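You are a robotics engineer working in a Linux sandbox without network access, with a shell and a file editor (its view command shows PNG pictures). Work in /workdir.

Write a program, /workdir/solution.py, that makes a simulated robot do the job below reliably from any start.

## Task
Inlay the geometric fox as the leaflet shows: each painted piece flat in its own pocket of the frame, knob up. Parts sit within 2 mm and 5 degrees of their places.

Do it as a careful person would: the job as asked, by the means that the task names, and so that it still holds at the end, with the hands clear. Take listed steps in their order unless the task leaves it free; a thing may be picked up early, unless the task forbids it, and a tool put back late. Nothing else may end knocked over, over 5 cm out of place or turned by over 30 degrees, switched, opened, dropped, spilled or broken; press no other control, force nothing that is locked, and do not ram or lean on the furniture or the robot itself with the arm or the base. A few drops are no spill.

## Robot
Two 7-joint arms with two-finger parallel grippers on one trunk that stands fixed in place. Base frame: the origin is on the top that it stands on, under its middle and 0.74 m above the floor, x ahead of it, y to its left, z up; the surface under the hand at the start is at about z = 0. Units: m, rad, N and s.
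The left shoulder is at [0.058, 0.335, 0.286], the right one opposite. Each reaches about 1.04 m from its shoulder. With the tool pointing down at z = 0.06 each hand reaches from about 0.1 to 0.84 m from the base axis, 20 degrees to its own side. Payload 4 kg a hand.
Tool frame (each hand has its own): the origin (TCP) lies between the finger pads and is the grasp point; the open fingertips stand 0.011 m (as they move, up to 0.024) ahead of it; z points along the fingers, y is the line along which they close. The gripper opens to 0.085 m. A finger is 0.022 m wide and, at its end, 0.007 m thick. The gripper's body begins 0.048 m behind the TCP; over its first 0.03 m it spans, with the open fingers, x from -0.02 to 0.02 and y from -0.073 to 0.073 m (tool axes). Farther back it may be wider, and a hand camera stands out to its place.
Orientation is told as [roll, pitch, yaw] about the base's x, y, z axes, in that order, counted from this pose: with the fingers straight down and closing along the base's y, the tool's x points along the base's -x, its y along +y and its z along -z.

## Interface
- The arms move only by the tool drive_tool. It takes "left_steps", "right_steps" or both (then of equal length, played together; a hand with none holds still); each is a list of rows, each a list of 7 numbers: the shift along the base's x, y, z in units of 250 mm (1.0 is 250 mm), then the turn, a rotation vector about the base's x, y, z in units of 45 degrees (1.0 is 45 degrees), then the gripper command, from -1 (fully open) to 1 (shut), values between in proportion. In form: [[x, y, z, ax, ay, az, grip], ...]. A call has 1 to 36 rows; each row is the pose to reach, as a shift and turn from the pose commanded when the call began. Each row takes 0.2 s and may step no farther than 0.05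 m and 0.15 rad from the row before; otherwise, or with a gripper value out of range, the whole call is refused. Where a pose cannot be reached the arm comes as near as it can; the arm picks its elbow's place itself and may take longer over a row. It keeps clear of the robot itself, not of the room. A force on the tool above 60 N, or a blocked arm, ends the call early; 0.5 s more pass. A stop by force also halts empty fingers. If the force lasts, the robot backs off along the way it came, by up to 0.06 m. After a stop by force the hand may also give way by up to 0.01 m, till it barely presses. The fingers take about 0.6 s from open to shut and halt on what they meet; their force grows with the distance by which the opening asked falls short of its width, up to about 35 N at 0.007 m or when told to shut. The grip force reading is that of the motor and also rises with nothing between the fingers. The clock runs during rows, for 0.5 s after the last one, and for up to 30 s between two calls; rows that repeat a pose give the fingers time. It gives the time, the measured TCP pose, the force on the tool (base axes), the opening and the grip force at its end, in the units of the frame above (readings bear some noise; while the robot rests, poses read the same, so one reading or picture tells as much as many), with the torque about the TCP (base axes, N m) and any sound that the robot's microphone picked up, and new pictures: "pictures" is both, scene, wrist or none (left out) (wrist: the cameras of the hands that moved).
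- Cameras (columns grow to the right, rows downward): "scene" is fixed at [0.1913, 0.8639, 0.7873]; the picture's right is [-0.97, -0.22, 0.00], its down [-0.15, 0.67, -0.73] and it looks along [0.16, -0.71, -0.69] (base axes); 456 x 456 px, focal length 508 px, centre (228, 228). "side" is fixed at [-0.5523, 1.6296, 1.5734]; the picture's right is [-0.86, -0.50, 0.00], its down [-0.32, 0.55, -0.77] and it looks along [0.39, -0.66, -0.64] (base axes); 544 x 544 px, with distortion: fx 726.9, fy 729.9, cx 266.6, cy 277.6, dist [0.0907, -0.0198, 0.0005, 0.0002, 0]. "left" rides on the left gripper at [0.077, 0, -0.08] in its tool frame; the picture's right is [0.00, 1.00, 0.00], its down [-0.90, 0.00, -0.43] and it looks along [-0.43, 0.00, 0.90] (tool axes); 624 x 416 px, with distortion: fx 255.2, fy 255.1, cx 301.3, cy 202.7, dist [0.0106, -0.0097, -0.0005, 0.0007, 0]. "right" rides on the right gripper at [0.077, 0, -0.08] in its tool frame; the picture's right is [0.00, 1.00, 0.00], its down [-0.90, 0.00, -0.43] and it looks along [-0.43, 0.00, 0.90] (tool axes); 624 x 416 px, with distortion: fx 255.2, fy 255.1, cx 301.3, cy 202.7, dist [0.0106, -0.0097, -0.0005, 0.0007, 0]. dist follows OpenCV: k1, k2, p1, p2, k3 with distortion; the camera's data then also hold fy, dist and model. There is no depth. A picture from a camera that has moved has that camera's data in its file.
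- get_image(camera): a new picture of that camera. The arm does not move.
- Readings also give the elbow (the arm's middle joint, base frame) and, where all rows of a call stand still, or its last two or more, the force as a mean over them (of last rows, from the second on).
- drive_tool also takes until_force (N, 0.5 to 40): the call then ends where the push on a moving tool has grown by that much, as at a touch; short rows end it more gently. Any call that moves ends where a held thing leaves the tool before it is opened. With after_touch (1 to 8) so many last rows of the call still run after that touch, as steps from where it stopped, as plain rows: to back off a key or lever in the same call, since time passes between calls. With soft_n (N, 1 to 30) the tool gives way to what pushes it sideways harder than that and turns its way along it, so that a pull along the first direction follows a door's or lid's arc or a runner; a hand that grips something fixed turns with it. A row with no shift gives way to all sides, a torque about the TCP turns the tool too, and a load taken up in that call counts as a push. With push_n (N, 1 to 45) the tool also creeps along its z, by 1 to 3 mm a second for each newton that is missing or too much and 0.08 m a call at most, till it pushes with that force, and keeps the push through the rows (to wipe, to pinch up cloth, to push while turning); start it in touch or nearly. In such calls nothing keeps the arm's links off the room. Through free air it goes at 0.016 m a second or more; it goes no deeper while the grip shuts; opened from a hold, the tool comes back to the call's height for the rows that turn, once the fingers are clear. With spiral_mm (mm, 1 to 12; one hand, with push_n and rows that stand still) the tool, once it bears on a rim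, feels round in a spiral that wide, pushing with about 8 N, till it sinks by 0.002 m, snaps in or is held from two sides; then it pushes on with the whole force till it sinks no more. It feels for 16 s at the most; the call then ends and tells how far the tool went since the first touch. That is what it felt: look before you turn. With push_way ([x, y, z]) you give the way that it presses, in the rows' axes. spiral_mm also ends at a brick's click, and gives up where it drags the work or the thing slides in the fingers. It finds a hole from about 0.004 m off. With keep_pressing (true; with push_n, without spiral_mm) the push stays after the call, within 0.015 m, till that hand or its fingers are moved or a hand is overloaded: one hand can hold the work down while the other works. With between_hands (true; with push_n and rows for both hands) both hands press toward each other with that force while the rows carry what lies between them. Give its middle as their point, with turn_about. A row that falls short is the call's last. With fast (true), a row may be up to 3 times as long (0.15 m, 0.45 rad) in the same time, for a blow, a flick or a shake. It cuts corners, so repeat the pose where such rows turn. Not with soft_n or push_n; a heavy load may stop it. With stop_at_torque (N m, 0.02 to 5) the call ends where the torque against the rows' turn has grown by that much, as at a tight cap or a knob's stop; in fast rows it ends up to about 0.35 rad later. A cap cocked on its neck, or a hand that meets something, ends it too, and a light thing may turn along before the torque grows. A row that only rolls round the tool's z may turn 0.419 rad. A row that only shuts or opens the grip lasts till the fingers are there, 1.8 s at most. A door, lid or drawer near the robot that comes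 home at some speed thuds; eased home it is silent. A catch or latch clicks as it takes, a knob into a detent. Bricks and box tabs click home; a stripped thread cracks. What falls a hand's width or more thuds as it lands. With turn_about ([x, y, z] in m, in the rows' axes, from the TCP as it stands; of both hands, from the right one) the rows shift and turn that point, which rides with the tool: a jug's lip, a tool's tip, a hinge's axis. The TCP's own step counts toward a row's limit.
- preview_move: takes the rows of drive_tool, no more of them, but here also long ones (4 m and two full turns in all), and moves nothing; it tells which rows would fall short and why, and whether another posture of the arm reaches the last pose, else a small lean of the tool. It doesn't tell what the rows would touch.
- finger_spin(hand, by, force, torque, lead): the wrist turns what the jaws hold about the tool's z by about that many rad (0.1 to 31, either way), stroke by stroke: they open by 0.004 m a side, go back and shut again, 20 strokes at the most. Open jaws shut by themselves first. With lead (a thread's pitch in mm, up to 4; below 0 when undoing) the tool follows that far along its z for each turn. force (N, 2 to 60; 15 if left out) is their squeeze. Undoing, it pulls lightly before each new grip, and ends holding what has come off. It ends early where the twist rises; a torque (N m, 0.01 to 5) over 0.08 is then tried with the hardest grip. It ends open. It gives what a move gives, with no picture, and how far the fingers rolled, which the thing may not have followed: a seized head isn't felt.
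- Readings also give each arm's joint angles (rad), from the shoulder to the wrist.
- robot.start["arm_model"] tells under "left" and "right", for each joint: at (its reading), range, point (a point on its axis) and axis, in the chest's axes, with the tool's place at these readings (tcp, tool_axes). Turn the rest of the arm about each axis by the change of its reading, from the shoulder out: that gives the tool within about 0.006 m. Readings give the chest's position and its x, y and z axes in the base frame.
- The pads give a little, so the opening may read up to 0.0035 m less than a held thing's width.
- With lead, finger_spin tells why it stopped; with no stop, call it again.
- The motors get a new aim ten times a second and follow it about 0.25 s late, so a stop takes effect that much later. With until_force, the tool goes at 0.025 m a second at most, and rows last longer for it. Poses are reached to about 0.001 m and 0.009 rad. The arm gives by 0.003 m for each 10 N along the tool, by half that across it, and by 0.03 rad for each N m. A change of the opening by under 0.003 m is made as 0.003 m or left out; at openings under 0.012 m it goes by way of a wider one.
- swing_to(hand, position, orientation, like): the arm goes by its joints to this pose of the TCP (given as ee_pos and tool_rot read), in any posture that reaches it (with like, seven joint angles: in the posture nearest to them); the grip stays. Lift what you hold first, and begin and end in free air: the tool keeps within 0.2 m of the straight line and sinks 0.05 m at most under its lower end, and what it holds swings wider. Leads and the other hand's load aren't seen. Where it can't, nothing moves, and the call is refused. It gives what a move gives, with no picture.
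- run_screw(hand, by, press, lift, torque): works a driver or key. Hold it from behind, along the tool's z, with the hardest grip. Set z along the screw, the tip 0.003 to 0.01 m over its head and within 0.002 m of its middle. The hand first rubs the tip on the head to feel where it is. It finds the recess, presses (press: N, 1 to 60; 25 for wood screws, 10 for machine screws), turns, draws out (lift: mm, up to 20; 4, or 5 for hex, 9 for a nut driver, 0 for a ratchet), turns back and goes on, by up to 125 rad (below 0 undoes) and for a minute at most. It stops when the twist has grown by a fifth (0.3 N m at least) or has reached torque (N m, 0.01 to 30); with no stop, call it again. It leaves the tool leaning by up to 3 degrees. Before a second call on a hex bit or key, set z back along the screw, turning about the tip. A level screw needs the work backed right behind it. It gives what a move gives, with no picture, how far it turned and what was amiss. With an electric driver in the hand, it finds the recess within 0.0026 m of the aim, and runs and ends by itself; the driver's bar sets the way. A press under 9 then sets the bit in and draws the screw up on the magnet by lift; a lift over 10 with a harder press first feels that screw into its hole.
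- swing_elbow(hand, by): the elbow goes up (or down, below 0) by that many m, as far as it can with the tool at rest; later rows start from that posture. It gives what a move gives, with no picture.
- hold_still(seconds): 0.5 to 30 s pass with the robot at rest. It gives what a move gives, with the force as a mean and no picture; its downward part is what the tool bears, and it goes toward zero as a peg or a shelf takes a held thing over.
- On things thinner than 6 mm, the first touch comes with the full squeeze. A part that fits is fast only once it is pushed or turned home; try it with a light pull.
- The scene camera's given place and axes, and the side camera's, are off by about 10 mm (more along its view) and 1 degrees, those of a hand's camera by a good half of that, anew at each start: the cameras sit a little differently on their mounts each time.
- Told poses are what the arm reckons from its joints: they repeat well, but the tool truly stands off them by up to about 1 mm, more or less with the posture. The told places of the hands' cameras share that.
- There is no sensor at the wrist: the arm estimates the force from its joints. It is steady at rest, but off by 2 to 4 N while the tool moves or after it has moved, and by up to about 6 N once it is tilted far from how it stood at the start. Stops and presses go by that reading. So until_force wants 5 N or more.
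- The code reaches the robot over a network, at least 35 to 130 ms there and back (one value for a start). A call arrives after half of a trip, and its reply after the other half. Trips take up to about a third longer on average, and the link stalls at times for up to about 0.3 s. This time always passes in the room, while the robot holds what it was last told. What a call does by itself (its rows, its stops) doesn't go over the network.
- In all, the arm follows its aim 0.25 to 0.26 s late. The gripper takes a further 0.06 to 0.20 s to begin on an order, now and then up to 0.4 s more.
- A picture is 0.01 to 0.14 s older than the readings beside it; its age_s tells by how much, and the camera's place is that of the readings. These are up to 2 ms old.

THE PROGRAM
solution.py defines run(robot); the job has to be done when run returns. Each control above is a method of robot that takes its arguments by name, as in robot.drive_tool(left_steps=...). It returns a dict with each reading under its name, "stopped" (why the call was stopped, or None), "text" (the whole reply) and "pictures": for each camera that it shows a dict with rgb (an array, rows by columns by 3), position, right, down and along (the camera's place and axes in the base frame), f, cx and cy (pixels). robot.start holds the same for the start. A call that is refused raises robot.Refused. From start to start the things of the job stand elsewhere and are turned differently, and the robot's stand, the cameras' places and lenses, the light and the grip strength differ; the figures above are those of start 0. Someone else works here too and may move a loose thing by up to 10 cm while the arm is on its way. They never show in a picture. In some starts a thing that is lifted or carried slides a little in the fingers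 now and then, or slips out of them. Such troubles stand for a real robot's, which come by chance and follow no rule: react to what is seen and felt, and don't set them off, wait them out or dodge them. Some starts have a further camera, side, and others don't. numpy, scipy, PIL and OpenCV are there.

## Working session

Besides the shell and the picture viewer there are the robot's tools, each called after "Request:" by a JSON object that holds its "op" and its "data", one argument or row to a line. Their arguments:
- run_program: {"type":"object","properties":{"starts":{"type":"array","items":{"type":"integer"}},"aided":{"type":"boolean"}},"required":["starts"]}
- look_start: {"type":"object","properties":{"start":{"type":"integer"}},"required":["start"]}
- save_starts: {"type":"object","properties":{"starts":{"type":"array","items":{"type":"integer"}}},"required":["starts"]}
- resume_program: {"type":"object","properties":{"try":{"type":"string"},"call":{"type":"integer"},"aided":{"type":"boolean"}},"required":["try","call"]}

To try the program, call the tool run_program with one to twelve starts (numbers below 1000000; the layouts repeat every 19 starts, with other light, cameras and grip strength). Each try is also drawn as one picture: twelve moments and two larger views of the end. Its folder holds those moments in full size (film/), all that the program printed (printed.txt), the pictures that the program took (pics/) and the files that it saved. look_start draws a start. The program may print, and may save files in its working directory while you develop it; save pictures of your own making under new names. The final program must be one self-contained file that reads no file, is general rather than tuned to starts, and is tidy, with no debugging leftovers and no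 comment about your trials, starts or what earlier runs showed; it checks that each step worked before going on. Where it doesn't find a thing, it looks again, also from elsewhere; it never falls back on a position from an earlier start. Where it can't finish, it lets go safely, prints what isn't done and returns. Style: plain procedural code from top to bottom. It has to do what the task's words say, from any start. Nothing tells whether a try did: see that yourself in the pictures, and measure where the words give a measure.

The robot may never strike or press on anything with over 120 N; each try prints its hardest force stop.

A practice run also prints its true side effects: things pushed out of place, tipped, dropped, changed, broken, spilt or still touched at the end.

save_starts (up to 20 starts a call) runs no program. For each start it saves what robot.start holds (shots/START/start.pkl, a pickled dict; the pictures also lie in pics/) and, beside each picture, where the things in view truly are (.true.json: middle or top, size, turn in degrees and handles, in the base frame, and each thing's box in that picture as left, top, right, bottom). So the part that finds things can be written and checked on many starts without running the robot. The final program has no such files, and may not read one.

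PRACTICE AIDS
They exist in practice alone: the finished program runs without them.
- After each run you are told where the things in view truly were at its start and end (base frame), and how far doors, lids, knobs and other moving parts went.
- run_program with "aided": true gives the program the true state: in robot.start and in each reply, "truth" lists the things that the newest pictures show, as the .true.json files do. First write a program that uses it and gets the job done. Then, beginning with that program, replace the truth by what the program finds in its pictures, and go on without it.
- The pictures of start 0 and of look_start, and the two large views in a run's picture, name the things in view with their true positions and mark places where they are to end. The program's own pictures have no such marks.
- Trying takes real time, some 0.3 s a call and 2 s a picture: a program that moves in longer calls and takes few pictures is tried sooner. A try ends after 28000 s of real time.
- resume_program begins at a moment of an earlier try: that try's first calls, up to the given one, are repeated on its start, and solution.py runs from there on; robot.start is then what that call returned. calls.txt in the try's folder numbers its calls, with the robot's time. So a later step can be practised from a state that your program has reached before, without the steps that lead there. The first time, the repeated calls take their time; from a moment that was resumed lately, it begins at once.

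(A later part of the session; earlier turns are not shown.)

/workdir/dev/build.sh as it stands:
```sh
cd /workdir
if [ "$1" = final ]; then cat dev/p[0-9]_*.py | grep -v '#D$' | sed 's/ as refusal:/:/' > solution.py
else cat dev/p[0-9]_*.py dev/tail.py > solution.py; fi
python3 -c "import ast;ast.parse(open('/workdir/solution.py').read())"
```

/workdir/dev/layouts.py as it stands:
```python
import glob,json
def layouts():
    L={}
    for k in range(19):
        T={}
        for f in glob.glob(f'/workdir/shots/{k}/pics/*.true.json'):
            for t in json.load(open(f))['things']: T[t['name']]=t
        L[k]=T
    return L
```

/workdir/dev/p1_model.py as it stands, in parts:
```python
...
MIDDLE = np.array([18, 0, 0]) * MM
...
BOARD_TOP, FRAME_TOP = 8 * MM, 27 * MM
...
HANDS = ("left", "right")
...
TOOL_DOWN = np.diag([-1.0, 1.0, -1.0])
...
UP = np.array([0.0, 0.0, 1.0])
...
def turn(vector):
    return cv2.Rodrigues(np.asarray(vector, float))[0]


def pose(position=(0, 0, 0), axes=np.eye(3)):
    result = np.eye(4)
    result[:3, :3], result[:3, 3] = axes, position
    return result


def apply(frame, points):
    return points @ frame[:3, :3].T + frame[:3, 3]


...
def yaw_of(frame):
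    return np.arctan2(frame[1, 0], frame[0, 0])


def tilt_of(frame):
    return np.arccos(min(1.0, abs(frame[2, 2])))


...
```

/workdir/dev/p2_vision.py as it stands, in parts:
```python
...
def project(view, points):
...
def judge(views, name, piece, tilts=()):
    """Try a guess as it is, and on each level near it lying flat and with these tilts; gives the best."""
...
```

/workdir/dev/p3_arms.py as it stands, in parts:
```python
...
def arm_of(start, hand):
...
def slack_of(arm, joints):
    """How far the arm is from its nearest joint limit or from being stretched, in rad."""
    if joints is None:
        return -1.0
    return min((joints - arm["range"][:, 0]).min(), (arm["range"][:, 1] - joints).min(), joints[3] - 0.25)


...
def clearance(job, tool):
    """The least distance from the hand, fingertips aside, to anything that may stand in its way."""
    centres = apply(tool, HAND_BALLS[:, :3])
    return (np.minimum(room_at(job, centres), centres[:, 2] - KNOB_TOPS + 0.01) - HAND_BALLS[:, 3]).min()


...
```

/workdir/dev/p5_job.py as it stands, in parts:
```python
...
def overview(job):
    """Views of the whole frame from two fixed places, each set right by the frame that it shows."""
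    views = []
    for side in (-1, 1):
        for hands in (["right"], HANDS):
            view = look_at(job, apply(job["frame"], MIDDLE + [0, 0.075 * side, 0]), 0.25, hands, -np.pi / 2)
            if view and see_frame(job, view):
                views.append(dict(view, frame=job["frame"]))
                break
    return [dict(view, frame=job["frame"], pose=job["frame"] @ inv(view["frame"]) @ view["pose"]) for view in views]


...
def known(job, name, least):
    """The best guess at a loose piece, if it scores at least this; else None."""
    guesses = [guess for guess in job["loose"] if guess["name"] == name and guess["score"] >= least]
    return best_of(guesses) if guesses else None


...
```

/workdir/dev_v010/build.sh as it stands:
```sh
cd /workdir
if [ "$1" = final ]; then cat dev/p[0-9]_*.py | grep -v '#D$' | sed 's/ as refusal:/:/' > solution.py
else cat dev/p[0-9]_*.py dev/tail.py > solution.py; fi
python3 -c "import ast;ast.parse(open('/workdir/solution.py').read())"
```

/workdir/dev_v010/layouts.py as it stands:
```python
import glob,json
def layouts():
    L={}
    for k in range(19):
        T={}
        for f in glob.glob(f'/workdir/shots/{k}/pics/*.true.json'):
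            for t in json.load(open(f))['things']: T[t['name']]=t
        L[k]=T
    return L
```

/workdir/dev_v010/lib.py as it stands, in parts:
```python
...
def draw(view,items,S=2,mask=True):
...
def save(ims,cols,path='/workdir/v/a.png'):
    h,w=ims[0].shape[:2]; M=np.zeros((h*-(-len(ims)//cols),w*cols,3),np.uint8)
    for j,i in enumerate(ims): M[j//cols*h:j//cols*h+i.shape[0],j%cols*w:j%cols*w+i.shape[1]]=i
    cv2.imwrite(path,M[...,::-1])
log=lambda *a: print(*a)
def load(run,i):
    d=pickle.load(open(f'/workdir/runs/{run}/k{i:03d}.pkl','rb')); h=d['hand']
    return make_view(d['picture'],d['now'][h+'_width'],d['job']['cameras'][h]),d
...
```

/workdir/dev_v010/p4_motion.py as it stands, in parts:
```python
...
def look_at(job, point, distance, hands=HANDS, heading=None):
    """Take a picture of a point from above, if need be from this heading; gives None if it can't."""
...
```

```bash
cd /workdir; cat > /tmp/a.py <<'E'
exec(open('/workdir/dev/lib.py').read()); exec(open('/workdir/dev/layouts.py').read())
for k,T in layouts().items():
    st=pickle.load(open(f'shots/{k}/start.pkl','rb'))
    c=T['fox frame']['centre']; R=turn(UP*np.radians(T['fox frame']['yaw']))
    F=pose(np.r_[c[:2],FRAME_TOP]-R@MIDDLE,R)
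    job=dict(arms={h:arm_of(st,h) for h in HANDS},frame=F,board=F@pose(MIDDLE),busy='right',now=st)
    out=[]
    def travel(job,hand,tool,joints): out.append(f"{hand[0]} yaw {np.degrees(yaw_of(tool@pose(axes=TOOL_DOWN))):.0f} lean {tilt_of(tool):.2f} slack {slack_of(job['arms'][hand],joints):.2f} cl {clearance(job,tool):.3f}"); return True
    photograph=lambda *a:1
    for heading in (-np.pi/2,np.pi/2):
      for side in (-1,1):
        look_at(job, apply(job["frame"], MIDDLE + [0, 0.075 * side, 0]), 0.25, ['right'], heading)
    print(k,c[:2],T['fox frame']['yaw'],' | '.join(out))
E
python3 /tmp/a.py
```

```text
0 [0.356, 0.086] -90.0 r yaw -80 lean 0.20 slack 0.65 cl 0.174 | r yaw -80 lean 0.20 slack 1.01 cl 0.164 | r yaw 80 lean 0.20 slack 0.16 cl 0.174 | r yaw 80 lean 0.20 slack 0.38 cl 0.164
1 [0.353, -0.1] -90.0 r yaw -80 lean 0.20 slack 0.29 cl 0.169 | r yaw -80 lean 0.20 slack 0.69 cl 0.164 | r yaw 80 lean 0.20 slack 0.31 cl 0.174 | r yaw 80 lean 0.20 slack 0.54 cl 0.164
2 [0.353, -0.1] -90.0 r yaw -80 lean 0.20 slack 0.29 cl 0.169 | r yaw -80 lean 0.20 slack 0.69 cl 0.164 | r yaw 80 lean 0.20 slack 0.31 cl 0.174 | r yaw 80 lean 0.20 slack 0.54 cl 0.164
3 [0.353, 0.0] -90.0 r yaw -80 lean 0.20 slack 0.45 cl 0.166 | r yaw -80 lean 0.20 slack 0.82 cl 0.164 | r yaw 80 lean 0.20 slack 0.21 cl 0.166 | r yaw 80 lean 0.20 slack 0.44 cl 0.164
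4 [0.356, 0.095] -90.0 r yaw -80 lean 0.20 slack 0.67 cl 0.174 | r yaw -80 lean 0.20 slack 1.03 cl 0.164 | r yaw 80 lean 0.20 slack 0.15 cl 0.174 | r yaw 80 lean 0.20 slack 0.37 cl 0.164
5 [0.352, -0.013] -90.0 r yaw -80 lean 0.20 slack 0.42 cl 0.166 | r yaw -80 lean 0.20 slack 0.80 cl 0.164 | r yaw 80 lean 0.20 slack 0.22 cl 0.165 | r yaw 80 lean 0.20 slack 0.45 cl 0.164
6 [0.353, 0.1] -90.0 r yaw -80 lean 0.20 slack 0.68 cl 0.174 | r yaw -80 lean 0.20 slack 1.03 cl 0.164 | r yaw 80 lean 0.20 slack 0.15 cl 0.169 | r yaw 80 lean 0.20 slack 0.36 cl 0.164
7 [0.353, 0.1] -90.0 r yaw -80 lean 0.20 slack 0.68 cl 0.174 | r yaw -80 lean 0.20 slack 1.03 cl 0.164 | r yaw 80 lean 0.20 slack 0.15 cl 0.169 | r yaw 80 lean 0.20 slack 0.36 cl 0.164
8 [0.3, -0.037] -89.0 r yaw -80 lean 0.20 slack 0.28 cl 0.120 | r yaw -80 lean 0.20 slack 0.62 cl 0.164 | r yaw 80 lean 0.20 slack 0.15 cl 0.114 | r yaw 80 lean 0.20 slack 0.40 cl 0.164
9 [0.352, -0.202] -91.0 r yaw -80 lean 0.20 slack 0.21 cl 0.135 | r yaw -80 lean 0.20 slack 0.62 cl 0.164 | r yaw 80 lean 0.20 slack 0.45 cl 0.162 | r yaw 80 lean 0.20 slack 0.69 cl 0.164
10 [0.303, 0.05] -90.0 r yaw -80 lean 0.20 slack 0.47 cl 0.118 | r yaw -80 lean 0.20 slack 0.78 cl 0.164 | r yaw 100 lean 0.20 slack 0.35 cl 0.119 | r yaw 80 lean 0.20 slack 0.33 cl 0.164
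11 [0.353, 0.0] -90.0 r yaw -80 lean 0.20 slack 0.45 cl 0.166 | r yaw -80 lean 0.20 slack 0.83 cl 0.164 | r yaw 80 lean 0.20 slack 0.21 cl 0.166 | r yaw 80 lean 0.20 slack 0.44 cl 0.164
12 [0.303, 0.05] -90.0 r yaw -80 lean 0.20 slack 0.47 cl 0.118 | r yaw -80 lean 0.20 slack 0.78 cl 0.164 | r yaw 100 lean 0.20 slack 0.35 cl 0.119 | r yaw 80 lean 0.20 slack 0.33 cl 0.164
13 [0.353, 0.0] -90.0 r yaw -80 lean 0.20 slack 0.45 cl 0.166 | r yaw -80 lean 0.20 slack 0.83 cl 0.164 | r yaw 80 lean 0.20 slack 0.21 cl 0.166 | r yaw 80 lean 0.20 slack 0.44 cl 0.164
14 [0.303, 0.05] -90.0 r yaw -80 lean 0.20 slack 0.47 cl 0.118 | r yaw -80 lean 0.20 slack 0.78 cl 0.164 | r yaw 100 lean 0.20 slack 0.35 cl 0.119 | r yaw 80 lean 0.20 slack 0.33 cl 0.164
15 [0.303, -0.05] -90.0 r yaw -80 lean 0.20 slack 0.26 cl 0.126 | r yaw -80 lean 0.20 slack 0.61 cl 0.164 | r yaw 80 lean 0.20 slack 0.16 cl 0.118 | r yaw 80 lean 0.20 slack 0.42 cl 0.164
16 [0.353, -0.1] -90.0 r yaw -80 lean 0.20 slack 0.29 cl 0.169 | r yaw -80 lean 0.20 slack 0.69 cl 0.164 | r yaw 80 lean 0.20 slack 0.31 cl 0.174 | r yaw 80 lean 0.20 slack 0.54 cl 0.164
17 [0.353, 0.0] -90.0 r yaw -80 lean 0.20 slack 0.45 cl 0.166 | r yaw -80 lean 0.20 slack 0.83 cl 0.164 | r yaw 80 lean 0.20 slack 0.21 cl 0.166 | r yaw 80 lean 0.20 slack 0.44 cl 0.164
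18 [0.353, 0.0] -90.0 r yaw -80 lean 0.20 slack 0.45 cl 0.166 | r yaw -80 lean 0.20 slack 0.82 cl 0.164 | r yaw 80 lean 0.20 slack 0.21 cl 0.166 | r yaw 80 lean 0.20 slack 0.44 cl 0.164
```

```bash
cd /workdir; sed -i 's/0.25, hands, -np.pi \/ 2)/0.25, hands, -1.4)/' dev/p5_job.py; sh dev/build.sh
```

```text
(no output)
```

Request:
{"op": "run_program", "data": {
  "starts": [4,17],
  "aided": true
}}

```text
start 4: the program ran to its end; ended at 863 s after 379 calls; force stops 0; side effects: none; picture: runs/011_start4/film.png
truly, at the start (base frame, m): fox frame middle [0.356, 0.095, 0.018], turned -90.0 degrees; left ear piece middle [0.381, -0.263, 0.02], turned -101.0 degrees; right ear piece middle [0.227, 0.277, 0.02], turned -71.0 degrees; forehead piece middle [0.467, 0.375, 0.02], turned -126.0 degrees; left eye piece middle [0.404, 0.344, 0.02], turned -82.0 degrees; right eye piece middle [0.46, -0.261, 0.02], turned 177.0 degrees; left cheek piece middle [0.211, -0.335, 0.012], turned 7.0 degrees; right cheek piece middle [0.349, 0.5, 0.018], turned -154.0 degrees; chest piece middle [0.118, -0.162, 0.012], turned -111.0 degrees; left shoulder piece middle [0.452, 0.496, 0.019], turned -10.0 degrees; right shoulder piece middle [0.47, -0.074, 0.02], turned -115.0 degrees; left leg piece middle [0.278, -0.076, 0.02], turned -108.0 degrees; right leg piece middle [0.238, 0.424, 0.02], turned 128.0 degrees; tail piece middle [0.253, -0.215, 0.02], turned -117.0 degrees; tail tip piece middle [0.49, 0.259, 0.02], turned -154.0 degrees; inlay drawing board middle [0.356, 0.095, 0.004], turned -90.0 degrees
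truly, at the end (base frame, m): fox frame middle [0.356, 0.095, 0.018], turned -90.0 degrees; left ear piece middle [0.453, 0.158, 0.034], turned -90.0 degrees; right ear piece middle [0.452, 0.068, 0.034], turned -90.0 degrees; forehead piece middle [0.467, 0.375, 0.02], turned -126.0 degrees; left eye piece middle [0.356, -0.083, 0.016], turned 133.0 degrees; right eye piece middle [0.46, -0.261, 0.02], turned 177.0 degrees; left cheek piece middle [0.211, -0.335, 0.012], turned 7.0 degrees; right cheek piece middle [0.349, 0.5, 0.018], turned -154.0 degrees; chest piece middle [0.118, -0.162, 0.012], turned -111.0 degrees; left shoulder piece middle [0.452, 0.497, 0.019], turned -10.0 degrees; right shoulder piece middle [0.47, -0.074, 0.02], turned -115.0 degrees; left leg piece middle [0.278, -0.076, 0.02], turned -108.0 degrees; right leg piece middle [0.238, 0.424, 0.02], turned 128.0 degrees; tail piece middle [0.253, -0.215, 0.02], turned -117.0 degrees; tail tip piece middle [0.49, 0.259, 0.02], turned -154.0 degrees; folded shirt middle [0.103, -0.645, 0.031], turned -89.0 degrees
Not in place: left eye, right eye, forehead, left cheek, right cheek, left shoulder, right shoulder, chest, left leg, right leg, tail tip, tail.

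start 17: the program ran to its end; ended at 1462 s after 653 calls; force stops 0; side effects: none; picture: runs/011_start17/film.png
truly, at the start (base frame, m): fox frame middle [0.353, 0.0, 0.018], turned -90.0 degrees; left ear piece middle [0.234, -0.47, 0.012], turned -180.0 degrees; right ear piece middle [0.285, 0.192, 0.02], turned 177.0 degrees; forehead piece middle [0.325, 0.287, 0.02], turned 11.0 degrees; left eye piece middle [0.401, 0.278, 0.02], turned -87.0 degrees; right eye piece middle [0.462, -0.341, 0.02], turned -136.0 degrees; left cheek piece middle [0.434, -0.25, 0.02], turned -95.0 degrees; right cheek piece middle [0.33, 0.385, 0.02], turned 16.0 degrees; chest piece middle [0.026, -0.096, 0.012], turned 120.0 degrees; left shoulder piece middle [0.509, 0.27, 0.02], turned -17.0 degrees; right shoulder piece middle [0.484, -0.157, 0.02], turned 72.0 degrees; left leg piece middle [0.272, -0.191, 0.02], turned -170.0 degrees; right leg piece middle [0.192, 0.3, 0.02], turned 122.0 degrees; tail piece middle [0.3, -0.332, 0.02], turned -128.0 degrees; tail tip piece middle [0.372, 0.159, 0.02], turned 17.0 degrees; inlay drawing board middle [0.353, 0.0, 0.004], turned -90.0 degrees
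truly, at the end (base frame, m): fox frame middle [0.353, 0.0, 0.018], turned -90.0 degrees; left ear piece middle [0.449, 0.063, 0.034], turned -90.0 degrees; right ear piece middle [0.45, -0.027, 0.034], turned -91.0 degrees; forehead piece middle [0.408, 0.018, 0.034], turned -90.0 degrees; left eye piece middle [0.404, 0.052, 0.034], turned -90.0 degrees; right eye piece middle [0.404, -0.015, 0.034], turned -90.0 degrees; left cheek piece middle [0.388, 0.06, 0.034], turned -90.0 degrees; right cheek piece middle [0.388, -0.024, 0.034], turned -90.0 degrees; chest piece middle [0.342, -0.092, 0.036], turned 54.0 degrees; left shoulder piece middle [0.336, 0.049, 0.034], turned -90.0 degrees; right shoulder piece middle [0.336, -0.013, 0.034], turned -90.0 degrees; left leg piece middle [0.272, -0.191, 0.02], turned -170.0 degrees; right leg piece middle [0.192, 0.3, 0.02], turned 122.0 degrees; tail piece middle [0.3, -0.332, 0.02], turned -128.0 degrees; tail tip piece middle [0.372, 0.159, 0.02], turned 17.0 degrees; folded shirt middle [0.103, -0.745, 0.031], turned -89.0 degrees
Not in place: chest, left leg, right leg, tail tip, tail.
```

```bash
cd /workdir; for r in 011_start4 011_start17; do echo $r; grep -E '!!|==|on frame|seated|ended|examine' runs/$r/log.txt | cut -c1-200 | sed 's/the force on the tool changed.*got//' | awk 'NR<=75'; done
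```

```text
011_start4
== left ear 0 147.8 0.98
  examine [('left ear', (0.96), True)] [ 378.83 -259.48   16.  ] yaw -99.5 tilt 0.0
  examine [('left ear', (0.7), False)] [ 379.26 -259.4    17.84] yaw -99.3 tilt 2.2
!! forced drop left ear [0.34 0.11 0.03]
  on frame [((0.89), [0.376, 0.091, 0.035], (0.0)), ((0.89), [0.376, 0.091, 0.035], (0.0)), ((0.89), [0.376, 0.091, 0.035], (0.0)), ((0.89), [0.376, 0.091, 0.035], (0.0))]
!! found left ear [0.379, 0.086, 0.039] -71.0 0 ((0.89), 0)
== left ear 1 204.7 0.89
  examine [('left ear', (0.96), True)] [375.67  90.01  30.  ] yaw -70.8 tilt 0.0
  examine [('left ear', (0.89), True)] [375.67  91.15  34.97] yaw -70.7 tilt 0.0
  seated left ear [0.81 0.99] 0.5 [ 0.19  0.38 -0.31  5.97 -1.19 -2.73]
== right ear 0 237.6 0.99
  examine [('right ear', (0.95), True)] [226.92 273.08  16.  ] yaw -71.0 tilt 0.0
  examine [('right ear', (0.89), True)] [226.88 273.01  15.99] yaw -70.9 tilt 0.0
!! forced drop right ear [0.31 0.01 0.03]
  on frame [((0.96), [0.347, 0.037, 0.035], (0.0)), ((0.96), [0.347, 0.037, 0.035], (0.0)), ((0.96), [0.347, 0.037, 0.035], (0.0)), ((0.96), [0.347, 0.037, 0.035], (0.0))]
!! found right ear [0.35, 0.039, 0.039] -114.0 0 ((0.96), 0)
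== right ear 1 281.8 0.96
  examine [('right ear', (0.93), True)] [347.75  37.    38.  ] yaw -114.7 tilt 0.0
  examine [('right ear', (0.87), True)] [347.19  36.85  35.01] yaw -114.6 tilt 0.0
  seated right ear [0.91 0.97] 0.6 [-0.38 -0.36 -0.35 -4.78 -1.82  8.33]
== left eye 0 319.8 0.98
  examine [('left eye', (0.9), True)] [415.63 344.42  16.  ] yaw -80.5 tilt 0.0
  examine [('left eye', (0.7), True)] [414.9  343.35  15.97] yaw -80.3 tilt 0.0
!! forced drop left eye [ 0.31 -0.    0.03]
  on frame []
!! MISSED left eye [0.356, -0.083, 0.016] 133.0 135 None
== left eye 1 373.9 0.9
  examine [('right eye', (0.61), False)] [357.2  -94.37  43.48] yaw -46.9 tilt 40.9
  on frame []
!! MISSED left eye [0.356, -0.083, 0.016] 133.0 135 None
== left eye 2 417.8 0.9
  examine [('forehead', (0.3), True)] [343.42 -95.93  38.  ] yaw 131.8 tilt 0.0
  on frame []
!! MISSED left eye [0.356, -0.083, 0.016] 133.0 135 None
== left eye 3 509.1 0.9
  examine [('right eye', (0.43), False)] [359.61 -83.44  25.28] yaw -60.7 tilt 20.9
  on frame []
!! MISSED left eye [0.356, -0.083, 0.016] 133.0 135 None
== left eye 4 554.8 0.9
  examine [('right eye', (0.58), False)] [364.72 -81.53  21.91] yaw -56.5 tilt 11.8
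  on frame []
!! MISSED left eye [0.356, -0.083, 0.016] 133.0 135 None
== left eye 5 574.8 0.9
  examine [('left cheek', (0.06), True)] [325.62 -63.17   8.  ] yaw 26.0 tilt 0.0
  on frame []
!! MISSED left eye [0.356, -0.083, 0.016] 133.0 135 None
== left eye 6 664.9 0.9
  examine [('right eye', (0.5), True)] [364.87 -82.88  16.  ] yaw -55.3 tilt 0.0
  on frame []
!! MISSED left eye [0.356, -0.083, 0.016] 133.0 135 None
== left eye 7 706.9 0.9
  examine [('right eye', (0.59), False)] [360.1  -90.71  41.53] yaw -46.3 tilt 42.8
  on frame []
!! MISSED left eye [0.356, -0.083, 0.016] 133.0 135 None
== left eye 8 748.7 0.9
  examine [('right eye', (0.58), False)] [360.47 -90.21  40.47] yaw -48.1 tilt 39.8
  on frame []
!! MISSED left eye [0.356, -0.083, 0.016] 133.0 135 None
== left eye 9 847.4 0.9
  examine [('forehead', (0.64), False)] [363.57 -85.6   25.71] yaw -85.6 tilt 18.8
011_start17
== left ear 0 147.7 0.98
  examine [('left ear', (0.94), True)] [ 239.67 -467.87    8.  ] yaw 179.9 tilt 0.0
  examine [('left ear', (0.91), True)] [ 239.81 -467.67    7.98] yaw 179.9 tilt 0.0
!! forced drop left ear [ 0.33 -0.02  0.03]
  on frame [((0.9), [0.32, -0.051, 0.035], (0.0)), ((0.9), [0.32, -0.051, 0.035], (0.0)), ((0.9), [0.32, -0.051, 0.035], (0.0)), ((0.9), [0.32, -0.051, 0.035], (0.0))]
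!! found left ear [0.322, -0.057, 0.039] -93.0 0 ((0.9), 0)
== left ear 1 180.6 0.9
  examine [('left ear', (0.94), True)] [320.25 -51.76  35.  ] yaw -93.2 tilt 0.0
  examine [('left ear', (0.91), True)] [320.1  -51.76  34.99] yaw -93.1 tilt 0.0
  seated left ear [0.81 0.98] 0.6 [-0.06  0.18 -0.41  8.9   2.32 -7.25]
== right ear 0 214.3 0.98
  examine [('right ear', (0.94), True)] [281.61 195.13  16.  ] yaw 176.2 tilt 0.0
  examine [('right ear', (0.89), True)] [281.82 195.16  15.99] yaw 176.2 tilt 0.0
!! forced drop right ear [ 0.37 -0.1   0.03]
  on frame [((0.95), [0.362, -0.048, 0.035], (0.0)), ((0.95), [0.362, -0.048, 0.035], (0.0)), ((0.95), [0.362, -0.048, 0.035], (0.0)), ((0.95), [0.362, -0.048, 0.035], (0.0))]
!! found right ear [0.364, -0.044, 0.039] -89.0 0 ((0.95), 0)
== right ear 1 255.8 0.95
  examine [('right ear', (0.94), True)] [362.51 -49.14  35.  ] yaw -89.8 tilt 0.0
  examine [('right ear', (0.88), True)] [362.68 -49.19  34.99] yaw -89.8 tilt 0.0
  seated right ear [0.91 0.98] 0.6 [-0.44 -0.12 -0.47 -4.89 -0.98  2.03]
== left eye 0 303.7 0.98
  examine [('left eye', (0.93), True)] [411.61 278.39  16.  ] yaw -87.0 tilt 0.0
  examine [('left eye', (0.91), True)] [411.38 278.25  16.01] yaw -87.1 tilt 0.0
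!! forced drop left eye [ 0.45 -0.03  0.03]
  on frame [((0.92), [0.44, -0.004, 0.037], (0.13)), ((0.92), [0.44, -0.004, 0.037], (0.13)), ((0.92), [0.44, -0.004, 0.037], (0.13)), ((0.92), [0.44, -0.004, 0.037], (0.12))]
!! found left eye [0.43, -0.007, 0.04] -68.0 8 ((0.92), 7)
== left eye 1 329.6 0.92
  examine [('left eye', (0.85), False)] [440.35  -3.95  37.27] yaw -68.6 tilt 7.4
  examine [('left eye', (0.82), False)] [440.53  -3.81  36.89] yaw -68.7 tilt 7.9
  seated left eye [0.92 0.98] 0.8 [-0.66 -0.07 -0.06  0.97 -0.13 -3.33]
== right eye 0 383.8 0.98
  examine [('right eye', (0.96), True)] [ 469.95 -348.67   16.  ] yaw -136.6 tilt 0.0
  examine [('right eye', (0.88), True)] [ 470.03 -348.46   15.98] yaw -136.6 tilt 0.0
!! forced drop right eye [ 0.44 -0.01  0.03]
  on frame [((0.89), [0.483, 0.008, 0.035], (0.05)), ((0.89), [0.483, 0.008, 0.035], (0.04)), ((0.89), [0.483, 0.008, 0.035], (0.04)), ((0.89), [0.483, 0.008, 0.035], (0.05))]
!! found right eye [0.472, 0.011, 0.04] -104.0 3 ((0.89), 3)
== right eye 1 413.9 0.89
  examine [('right eye', (0.91), True)] [483.02   8.35  35.  ] yaw -103.9 tilt 0.0
  examine [('right eye', (0.78), False)] [483.08   8.65  35.51] yaw -104.2 tilt 4.1
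  seated right eye [0.93 0.95] 0.6 [-0.03 -0.56 -0.14  3.23  2.26 -0.44]
== forehead 0 454.8 0.9
  examine [('forehead', (0.88), True)] [322.47 303.2   16.  ] yaw 10.9 tilt 0.0
  examine [('forehead', (0.85), True)] [322.43 302.98  15.99] yaw 11.0 tilt 0.0
!! forced drop forehead [0.21 0.12 0.03]
!! found forehead [0.218, 0.152, 0.02] -134.0 0 ((0.89), 0)
== forehead 1 482.3 0.89
  examine [('forehead', (0.87), True)] [231.23 140.6   16.  ] yaw -134.9 tilt 0.0
  examine [('forehead', (0.83), True)] [231.06 140.79  15.99] yaw -134.7 tilt 0.0
  seated forehead [0.88 0.97] 0.5 [-0.    0.06 -0.37 -5.25  5.06  1.19]
== left cheek 0 513.0 0.98
  examine [('left cheek', (0.97), True)] [ 434.42 -235.43   16.  ] yaw -95.0 tilt 0.0
  examine [('left cheek', (0.9), True)] [ 434.76 -235.45   15.97] yaw -94.9 tilt 0.0
!! forced drop left cheek [0.44 0.02 0.03]
  on frame [((0.85), [0.467, 0.033, 0.035], (0.0)), ((0.85), [0.467, 0.033, 0.035], (0.0)), ((0.85), [0.467, 0.033, 0.035], (0.0)), ((0.85), [0.467, 0.033, 0.035], (0.0))]
!! found left cheek [0.475, 0.022, 0.039] -51.0 0 ((0.85), 0)
== left cheek 1 552.3 0.85
  examine [('left cheek', (0.88), True)] [466.44  32.79  35.  ] yaw -51.2 tilt 0.0
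  examine [('left cheek', (0.75), True)] [466.61  32.93  34.97] yaw -51.0 tilt 0.0
  seated left cheek [0.94 0.96] 0.6 [-0.31 -0.51 -0.03  8.56 -7.82  7.33]
== right cheek 0 603.5 0.97
  examine [('right cheek', (0.94), True)] [341.02 388.83   8.  ] yaw 17.1 tilt 0.0
  examine [('right cheek', (0.8), True)] [343.66 387.24  15.97] yaw 17.1 tilt 0.0
!! forced drop right cheek [ 0.35 -0.02  0.03]
  on frame [((0.79), [0.339, -0.064, 0.035], (0.0)), ((0.79), [0.339, -0.064, 0.035], (0.0)), ((0.79), [0.339, -0.064, 0.035], (0.0)), ((0.79), [0.339, -0.064, 0.035], (0.0))]
!! found right cheek [0.35, -0.057, 0.039] -146.0 0 ((0.79), 0)
== right cheek 1 651.0 0.79
  examine [('right cheek', (0.87), True)] [338.1  -64.96  30.  ] yaw -145.8 tilt 0.0
  examine [('right cheek', (0.78), True)] [338.73 -64.45  35.02] yaw -145.8 tilt 0.0
  seated left ear [0.71 0.97] 0.9 [-0.12  0.24 -0.68  9.71  1.4  -7.89]
  seated right cheek [0.93 0.96] 0.1 [ 0.13 -0.05 -0.08  3.36  1.74 -0.9 ]
== left shoulder 0 690.5 0.94
  examine [('left shoulder', (0.93), True)] [512.   279.29  16.  ] yaw -15.4 tilt 0.0
  examine [('left shoulder', (0.82), True)] [512.21 279.82  15.97] yaw -15.3 tilt 0.0
!! forced drop left shoulder [ 0.27 -0.04  0.03]
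  on frame [((0.97), [0.323, -0.008, 0.035], (0.0)), ((0.97), [0.323, -0.008, 0.035], (0.0)), ((0.97), [0.323, -0.008, 0.035], (0.0)), ((0.97), [0.323, -0.008, 0.035], (0.0))]
```

```bash
cd /workdir; r=011_start17; sed -n '/== right shoulder 0/,$p' runs/$r/log.txt | cut -c1-200 | sed 's/the force on the tool changed.*got//' | grep -v '^  frame' | head -90; grep -n -A3 'forced drop left eye' runs/011_start4/log.txt | cut -c1-100
```

```text
== right shoulder 0 782.7 0.93
 plan right lean 0.00 [ 0.4   0.69  0.    1.85 -0.    0.61 -2.07]
  [pic 121 right t=796]
  examine [('right shoulder', (0.91), True)] [ 473.63 -153.66   16.  ] yaw 71.4 tilt 0.0
  [pic 122 right t=797]
  examine [('right shoulder', (0.89), True)] [ 473.71 -153.78   15.98] yaw 71.5 tilt 0.0
  width 12.1 [-2.2, 0.4, -1.5]
  [pic 123 right t=802]
  grasped 0.80 [ 0.67 -0.21  0.18 -2.    1.1   0.29] [ 1.04 -0.21  0.24 -1.99  0.96  0.5 ]
!! forced drop right shoulder [0.24 0.05 0.03]
  [pic 124 right t=821]
  [pic 125 right t=827]
  [pic 126 right t=829]
  on frame [((0.93), [0.267, 0.059, 0.035], (0.0)), ((0.93), [0.267, 0.059, 0.035], (0.0)), ((0.93), [0.267, 0.059, 0.035], (0.0)), ((0.93), [0.267, 0.059, 0.035], (0.0))]
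!! found right shoulder [0.256, 0.052, 0.039] -58.0 0 ((0.93), 0)
== right shoulder 1 828.6 0.93
 plan right lean 0.00 [1.08 0.64 0.   1.86 0.   0.64 1.25]
  [pic 127 right t=839]
  examine [('right shoulder', (0.9), True)] [266.49  58.41  35.  ] yaw -58.3 tilt 0.0
  [pic 128 right t=842]
  examine [('right shoulder', (0.83), False)] [266.4   58.25  35.11] yaw -58.3 tilt 1.0
  width 12.1 [-2.5, -2.6, 0.0]
  [pic 129 right t=849]
  grasped 0.83 [ 0.1  -0.64  0.09  4.83 -2.87 -0.07] [ 0.1  -0.2   0.43  5.58 -3.58  4.06]
  [pic 130 right t=853]
  held 0.85 [-0.02 -0.07 -0.03  1.93  0.52  1.01]
  off seat [ -0.21   0.26  34.9  -14.28  -5.56  -5.8 ]
  [pic 131 right t=855]
  held 0.90 [-0.01  0.04 -0.   -1.97  2.14 -0.59]
  off seat [ 0.01 -0.    9.6   1.09 -0.43  5.44]
  down 0.2 [-0.9, -0.3, -0.8]
  [pic 132 right t=862]
  [pic 133 right t=863]
  seated right shoulder [0.98 0.98] 0.5 [  0.24  -0.01  -0.13   7.86 -12.16   4.52]
== chest 0 863.4 0.97
 plan left lean 0.20 [ 1.52  0.72  0.    1.83 -0.28  0.7  -0.9 ]
  [pic 134 left t=879]
  examine [('chest', (0.92), True)] [ 21.17 -98.89   8.  ] yaw 121.4 tilt 0.0
  [pic 135 left t=881]
  examine [('chest', (0.46), True)] [ 21.17 -98.89   8.  ] yaw 121.4 tilt 0.0
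swing: no free way
swing: no free way
  [pic 136 right t=901]
== chest 1 901.4 0.97
 plan left lean 0.00 [ 1.73  0.77  0.    1.67 -0.    0.7  -0.71]
  [pic 137 left t=919]
  examine [('chest', (0.95), True)] [ -20.  -160.5    8. ] yaw 122.9 tilt 0.0
  [pic 138 left t=920]
  examine [('chest', (0.89), True)] [ -20.33 -160.82    7.99] yaw 123.1 tilt 0.0
  width 12.1 [-0.7, 1.2, 2.1]
  [pic 139 left t=925]
  grasped 0.73 [-0.52 -0.16  0.46 -0.69 -1.39 -3.46] [-0.6   0.3   0.47 -0.17 -1.43  0.71]
!! forced drop chest [ 0.38 -0.09  0.03]
  [pic 140 left t=942]
  [pic 141 right t=956]
  [pic 142 right t=958]
  on frame [((0.24), [0.35, -0.09, 0.03], (0.0)), ((0.19), [0.375, -0.063, 0.046], (0.49)), ((0.24), [0.352, -0.089, 0.03], (0.0)), ((0.23), [0.347, -0.088, 0.035], (0.11))]
!! MISSED chest [0.342, -0.092, 0.036] 54.0 121 None
  [pic 143 right t=967]
  [pic 144 right t=969]
== chest 2 968.6 0.9
 plan right lean 0.00 [ 0.7   0.54  0.    2.1  -0.    0.5  -1.49]
  [pic 145 right t=981]
  examine [('chest', (0.53), False)] [327.48 -76.94  42.79] yaw -144.4 tilt 21.5
  [pic 146 right t=989]
  [pic 147 right t=991]
  [pic 148 right t=995]
  [pic 149 right t=1000]
  [pic 150 right t=1004]
  [pic 151 right t=1009]
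swing: no free way
  [pic 152 left t=1028]
  [pic 153 left t=1033]
  [pic 154 left t=1036]
  [pic 155 left t=1038]
  [pic 156 left t=1041]
survey [('left cheek', (0.51), [-0.084, 0.215, 0.008]), ('left leg', (0.99), [0.267, -0.185, 0.016]), ('tail', (0.99), [0.295, -0.335, 0.016]), ('chest', (0.53), [0.327, -0.077, 0.043]), ('right leg',
  [pic 157 left t=1045]
  [pic 158 right t=1062]
  [pic 159 right t=1064]
  on frame [((0.32), [0.345, -0.085, 0.043], (0.78)), ((0.31), [0.345, -0.085, 0.042], (0.78)), ((0.31), [0.345, -0.085, 0.043], (0.77)), ((0.42), [0.322, -0.072, 0.037], (0.34))]
!! MISSED chest [0.342, -0.092, 0.036] 54.0 121 ((0.53), 22)
  [pic 160 right t=1073]
  [pic 161 right t=1075]
== chest 3 1075.1 0.9
 plan left lean 0.00 [ 1.1   0.87  0.    1.38  0.18  1.09 -0.51]
  [pic 162 left t=1092]
  examine [('chest', (0.47), True)] [348.39 -93.67  35.  ] yaw -103.9 tilt 0.0
  [pic 163 left t=1100]
  [pic 164 right t=1115]
123:!! forced drop left eye [ 0.31 -0.    0.03]
124-  [pic 53 right t=368]
125-  frame 0.99 [-0.53  0.08 -0.03  0.34 -0.4   0.45]
126-  [pic 54 right t=370]
```

```bash
cd /workdir; cat > /tmp/a.py <<'E'
import sys; sys.path.insert(0,'/workdir/dev')
from lib import *
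ims=[]
for run,i in (('011_start4',53),('011_start4',54),('011_start17',141),('011_start17',145),('011_start17',134),('011_start17',135)):
    v,d=load(run,i); ims.append(draw(v,[],1.5,False))
    print(run,i,[t for t in d['truth'] if t['name'] in ('chest piece',) and run[-1]=='7' or t['name']=='left eye piece' and run[-1]=='4'])
save(ims,2)
E
python3 /tmp/a.py
```

```text
011_start4 53 [{'name': 'left eye piece', 'centre': [0.356, -0.083, 0.016], 'size': [0.057, 0.073, 0.024], 'yaw': 133.0, 'tilt': 135, 'foot_top_z': [-0.025, 0.056]}]
011_start4 54 [{'name': 'left eye piece', 'centre': [0.356, -0.083, 0.016], 'size': [0.057, 0.073, 0.024], 'yaw': 133.0, 'tilt': 135, 'foot_top_z': [-0.025, 0.056]}]
011_start17 141 [{'name': 'chest piece', 'centre': [0.342, -0.092, 0.036], 'size': [0.042, 0.072, 0.024], 'yaw': 54.0, 'tilt': 121, 'foot_top_z': [-0.001, 0.073]}]
011_start17 145 [{'name': 'chest piece', 'centre': [0.342, -0.092, 0.036], 'size': [0.042, 0.072, 0.024], 'yaw': 54.0, 'tilt': 121, 'foot_top_z': [-0.001, 0.073]}]
011_start17 134 [{'name': 'chest piece', 'centre': [0.026, -0.096, 0.012], 'size': [0.042, 0.072, 0.024], 'yaw': 120.0, 'tilt': 0, 'foot_top_z': [0.0, 0.024]}]
011_start17 135 [{'name': 'chest piece', 'centre': [-0.016, -0.157, 0.012], 'size': [0.042, 0.072, 0.024], 'yaw': 122.0, 'tilt': 0, 'foot_top_z': [0.0, 0.024]}]
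```

View /workdir/v/a.png

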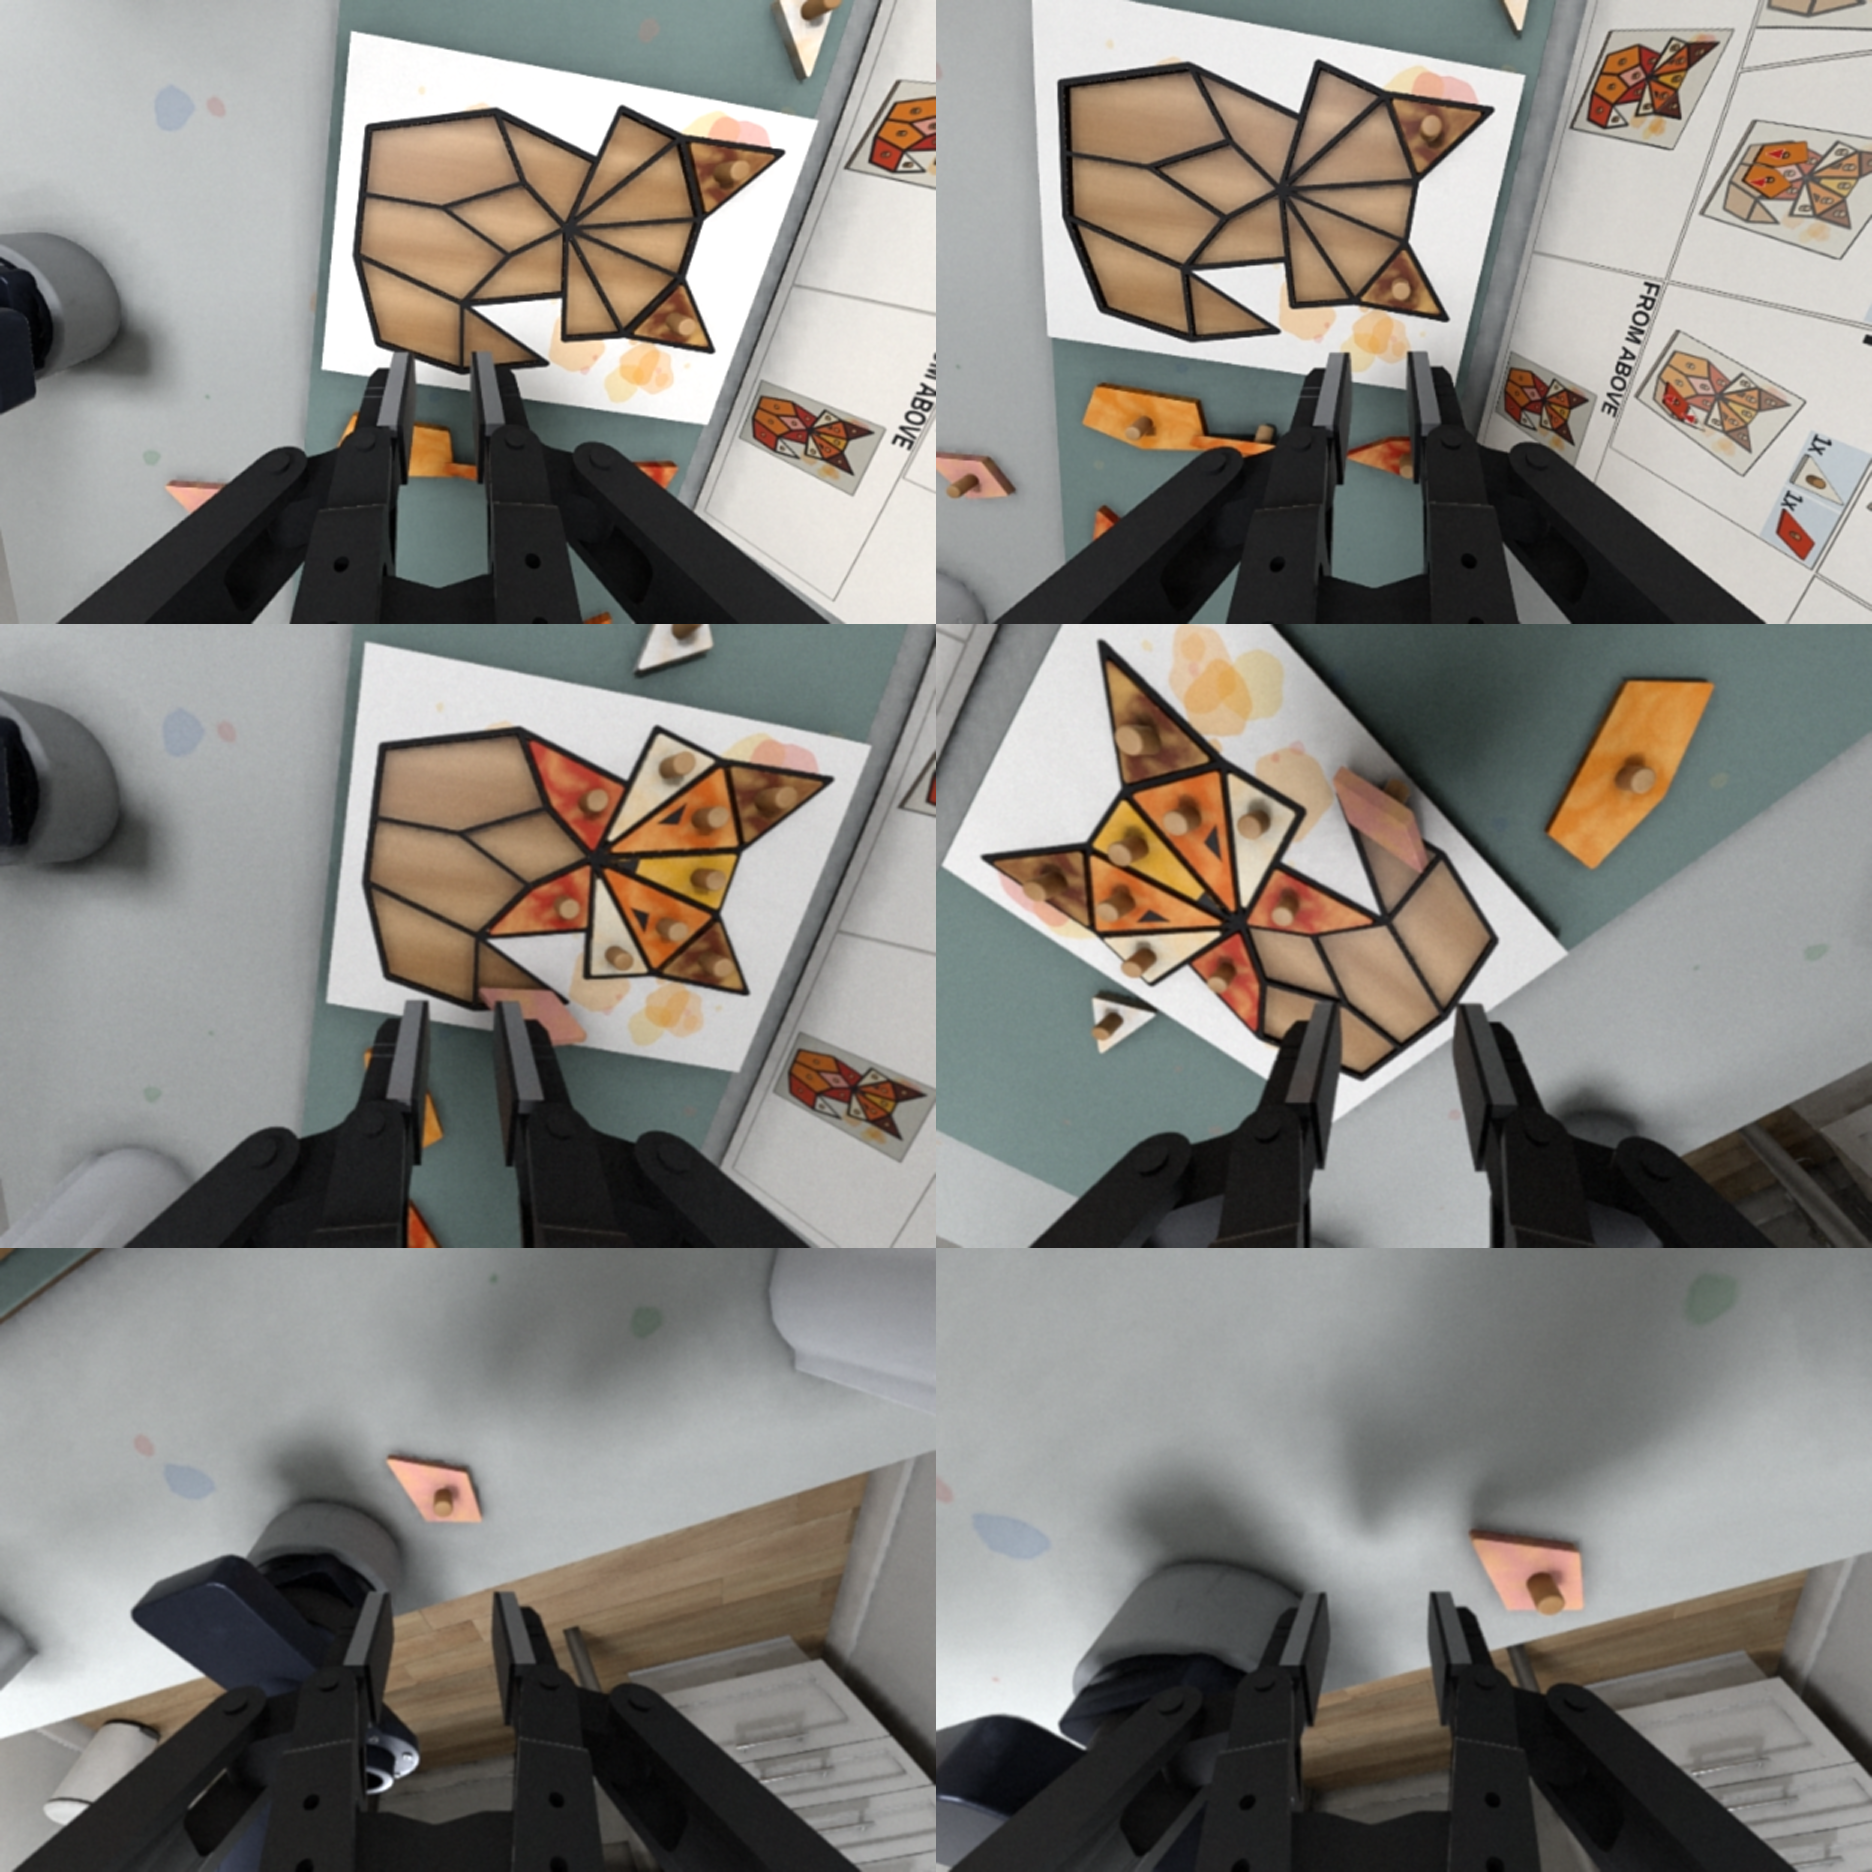

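```bash
cd /workdir; grep -h mount runs/01*/log.txt | cut -c1-110; sed -n '/== left ear 0/,/forced/p' runs/011_start4/log.txt | cut -c1-150; cat > /tmp/a.py <<'E'
import sys; sys.path.insert(0,'/workdir/dev')
from lib import *
import re
L=open('/workdir/runs/011_start4/log.txt').read()
ims=[]
for n in ('left ear','left eye'):
    i=int(re.search(r'== '+n+r' 0.*?\[pic (\d+)',L,re.S)[1])
    v1,d1=load('011_start4',i); v2,d=load('011_start4',i+1); g=known(d['job'],n,0)
    print(d['hand'],[t['centre'] for t in d1['truth']+d['truth'] if t['name']==n+' piece'], v2['tool'][:3,3], d['picture'].get('age_s'))
    for v in (v1,v2):
        print(judge([v],n,g['pose'])['pose'][:3,3]*1000)
        im=draw(v,[(n,g['pose'],'')],4,False); c=np.int32(project(v,g['pose'][:3,3])*4); ims.append(cv2.copyMakeBorder(im,300,300,300,300,0)[c[1]+50:c[1]+550,c[0]+50:c[0]+550])
save(ims,2)
E
python3 /tmp/a.py
```

```text
mount right [ -0.7    5.11 -13.34  -5.2   -1.14  -7.9 ] 0.13 [0.36 0.1  0.03] -1.5601088218151085
mount left [ 2.57  3.78  0.35  9.55 11.76  8.52] 0.15 [0.35 0.1  0.03] -1.5681754683458733
mount right [  0.14  -3.99  -5.14  -0.64   6.2  -10.43] 0.11 [0.3  0.07 0.03] -1.5675026591824135
mount left [ 5.25 -6.66  0.36 -7.78 -0.38  6.84] 0.16 [0.3  0.07 0.03] -1.5726212199437
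mount right [  7.18   5.3   -6.31  -1.82  -2.71 -12.05] 0.13 [0.3  0.07 0.03] -1.5663604299154559
mount left [1.08 2.26 1.08 3.72 4.17 2.43] 0.10 [0.3  0.07 0.03] -1.581604295012398
mount right [ 2.09  2.89  2.97 -4.31  4.07 10.52] 0.16 [ 0.3  -0.03  0.03] -1.5694193152777627
mount left [ 1.06 -4.63 -6.22  1.18  4.15  0.71] 0.11 [ 0.3  -0.03  0.03] -1.5685681128527875
mount right [ -5.21  -3.91  -5.31  -6.15  -1.59 -15.1 ] 0.16 [ 0.3  -0.02  0.03] -1.554101349284813
mount left [ 0.89  3.11  5.13 13.32  5.47  1.21] 0.22 [ 0.3  -0.02  0.03] -1.5596674383444757
mount right [ -0.43   2.11 -10.97   2.24  -4.44 -14.64] 0.16 [ 0.35 -0.18  0.03] -1.5899083090078105
mount left [  0.7   -2.34  -5.16   5.97  -4.19 -10.38] 0.09 [ 0.35 -0.19  0.03] -1.5859891419116954
mount right [-2.35 -4.93  8.59 -1.74 -7.7  -1.48] 0.15 [0.35 0.02 0.03] -1.575731323609293
mount left [ 2.03  2.53 -6.24 -5.93 11.45 -8.63] 0.16 [0.35 0.02 0.03] -1.5546612298368434
mount right [ 2.6  -0.65 -9.26 -3.91  7.35 12.04] 0.11 [0.36 0.11 0.03] -1.5705078269971702
mount left [  3.38   0.31   7.93  -1.79  -1.09 -13.08] 0.10 [0.36 0.11 0.03] -1.5473757709928593
== left ear 0 147.8 0.98
 plan left lean 0.00 [ 1.07  1.13  0.    0.81  0.    1.2  -2.47]
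 plan left lean 0.00 [ 1.07  1.13  0.    0.81  0.    1.2  -2.26]
  [pic 24 left t=171]
  examine [('left ear', (0.96), True)] [ 378.83 -259.48   16.  ] yaw -99.5 tilt 0.0
  [pic 25 left t=173]
  examine [('left ear', (0.7), False)] [ 379.26 -259.4    17.84] yaw -99.3 tilt 2.2
  width 11.5 [0.3, -0.6, 1.0]
  [pic 26 left t=179]
  grasped 0.88 [ 0.12  0.37 -0.2  -3.03 -4.23 -1.37] [ 0.73  0.29  0.7  -0.82 -4.92 -5.9 ]
!! forced drop left ear [0.34 0.11 0.03]
left [[0.381, -0.263, 0.02], [0.381, -0.263, 0.02]] [ 0.379 -0.259  0.076] 0.085
[ 378.827 -259.475   16.   ]
[ 380.312 -259.911   15.996]
left [[0.404, 0.344, 0.02], [0.404, 0.344, 0.02]] [0.416 0.344 0.075] 0.077
[415.626 344.418  15.999]
[414.924 343.12   15.998]
```

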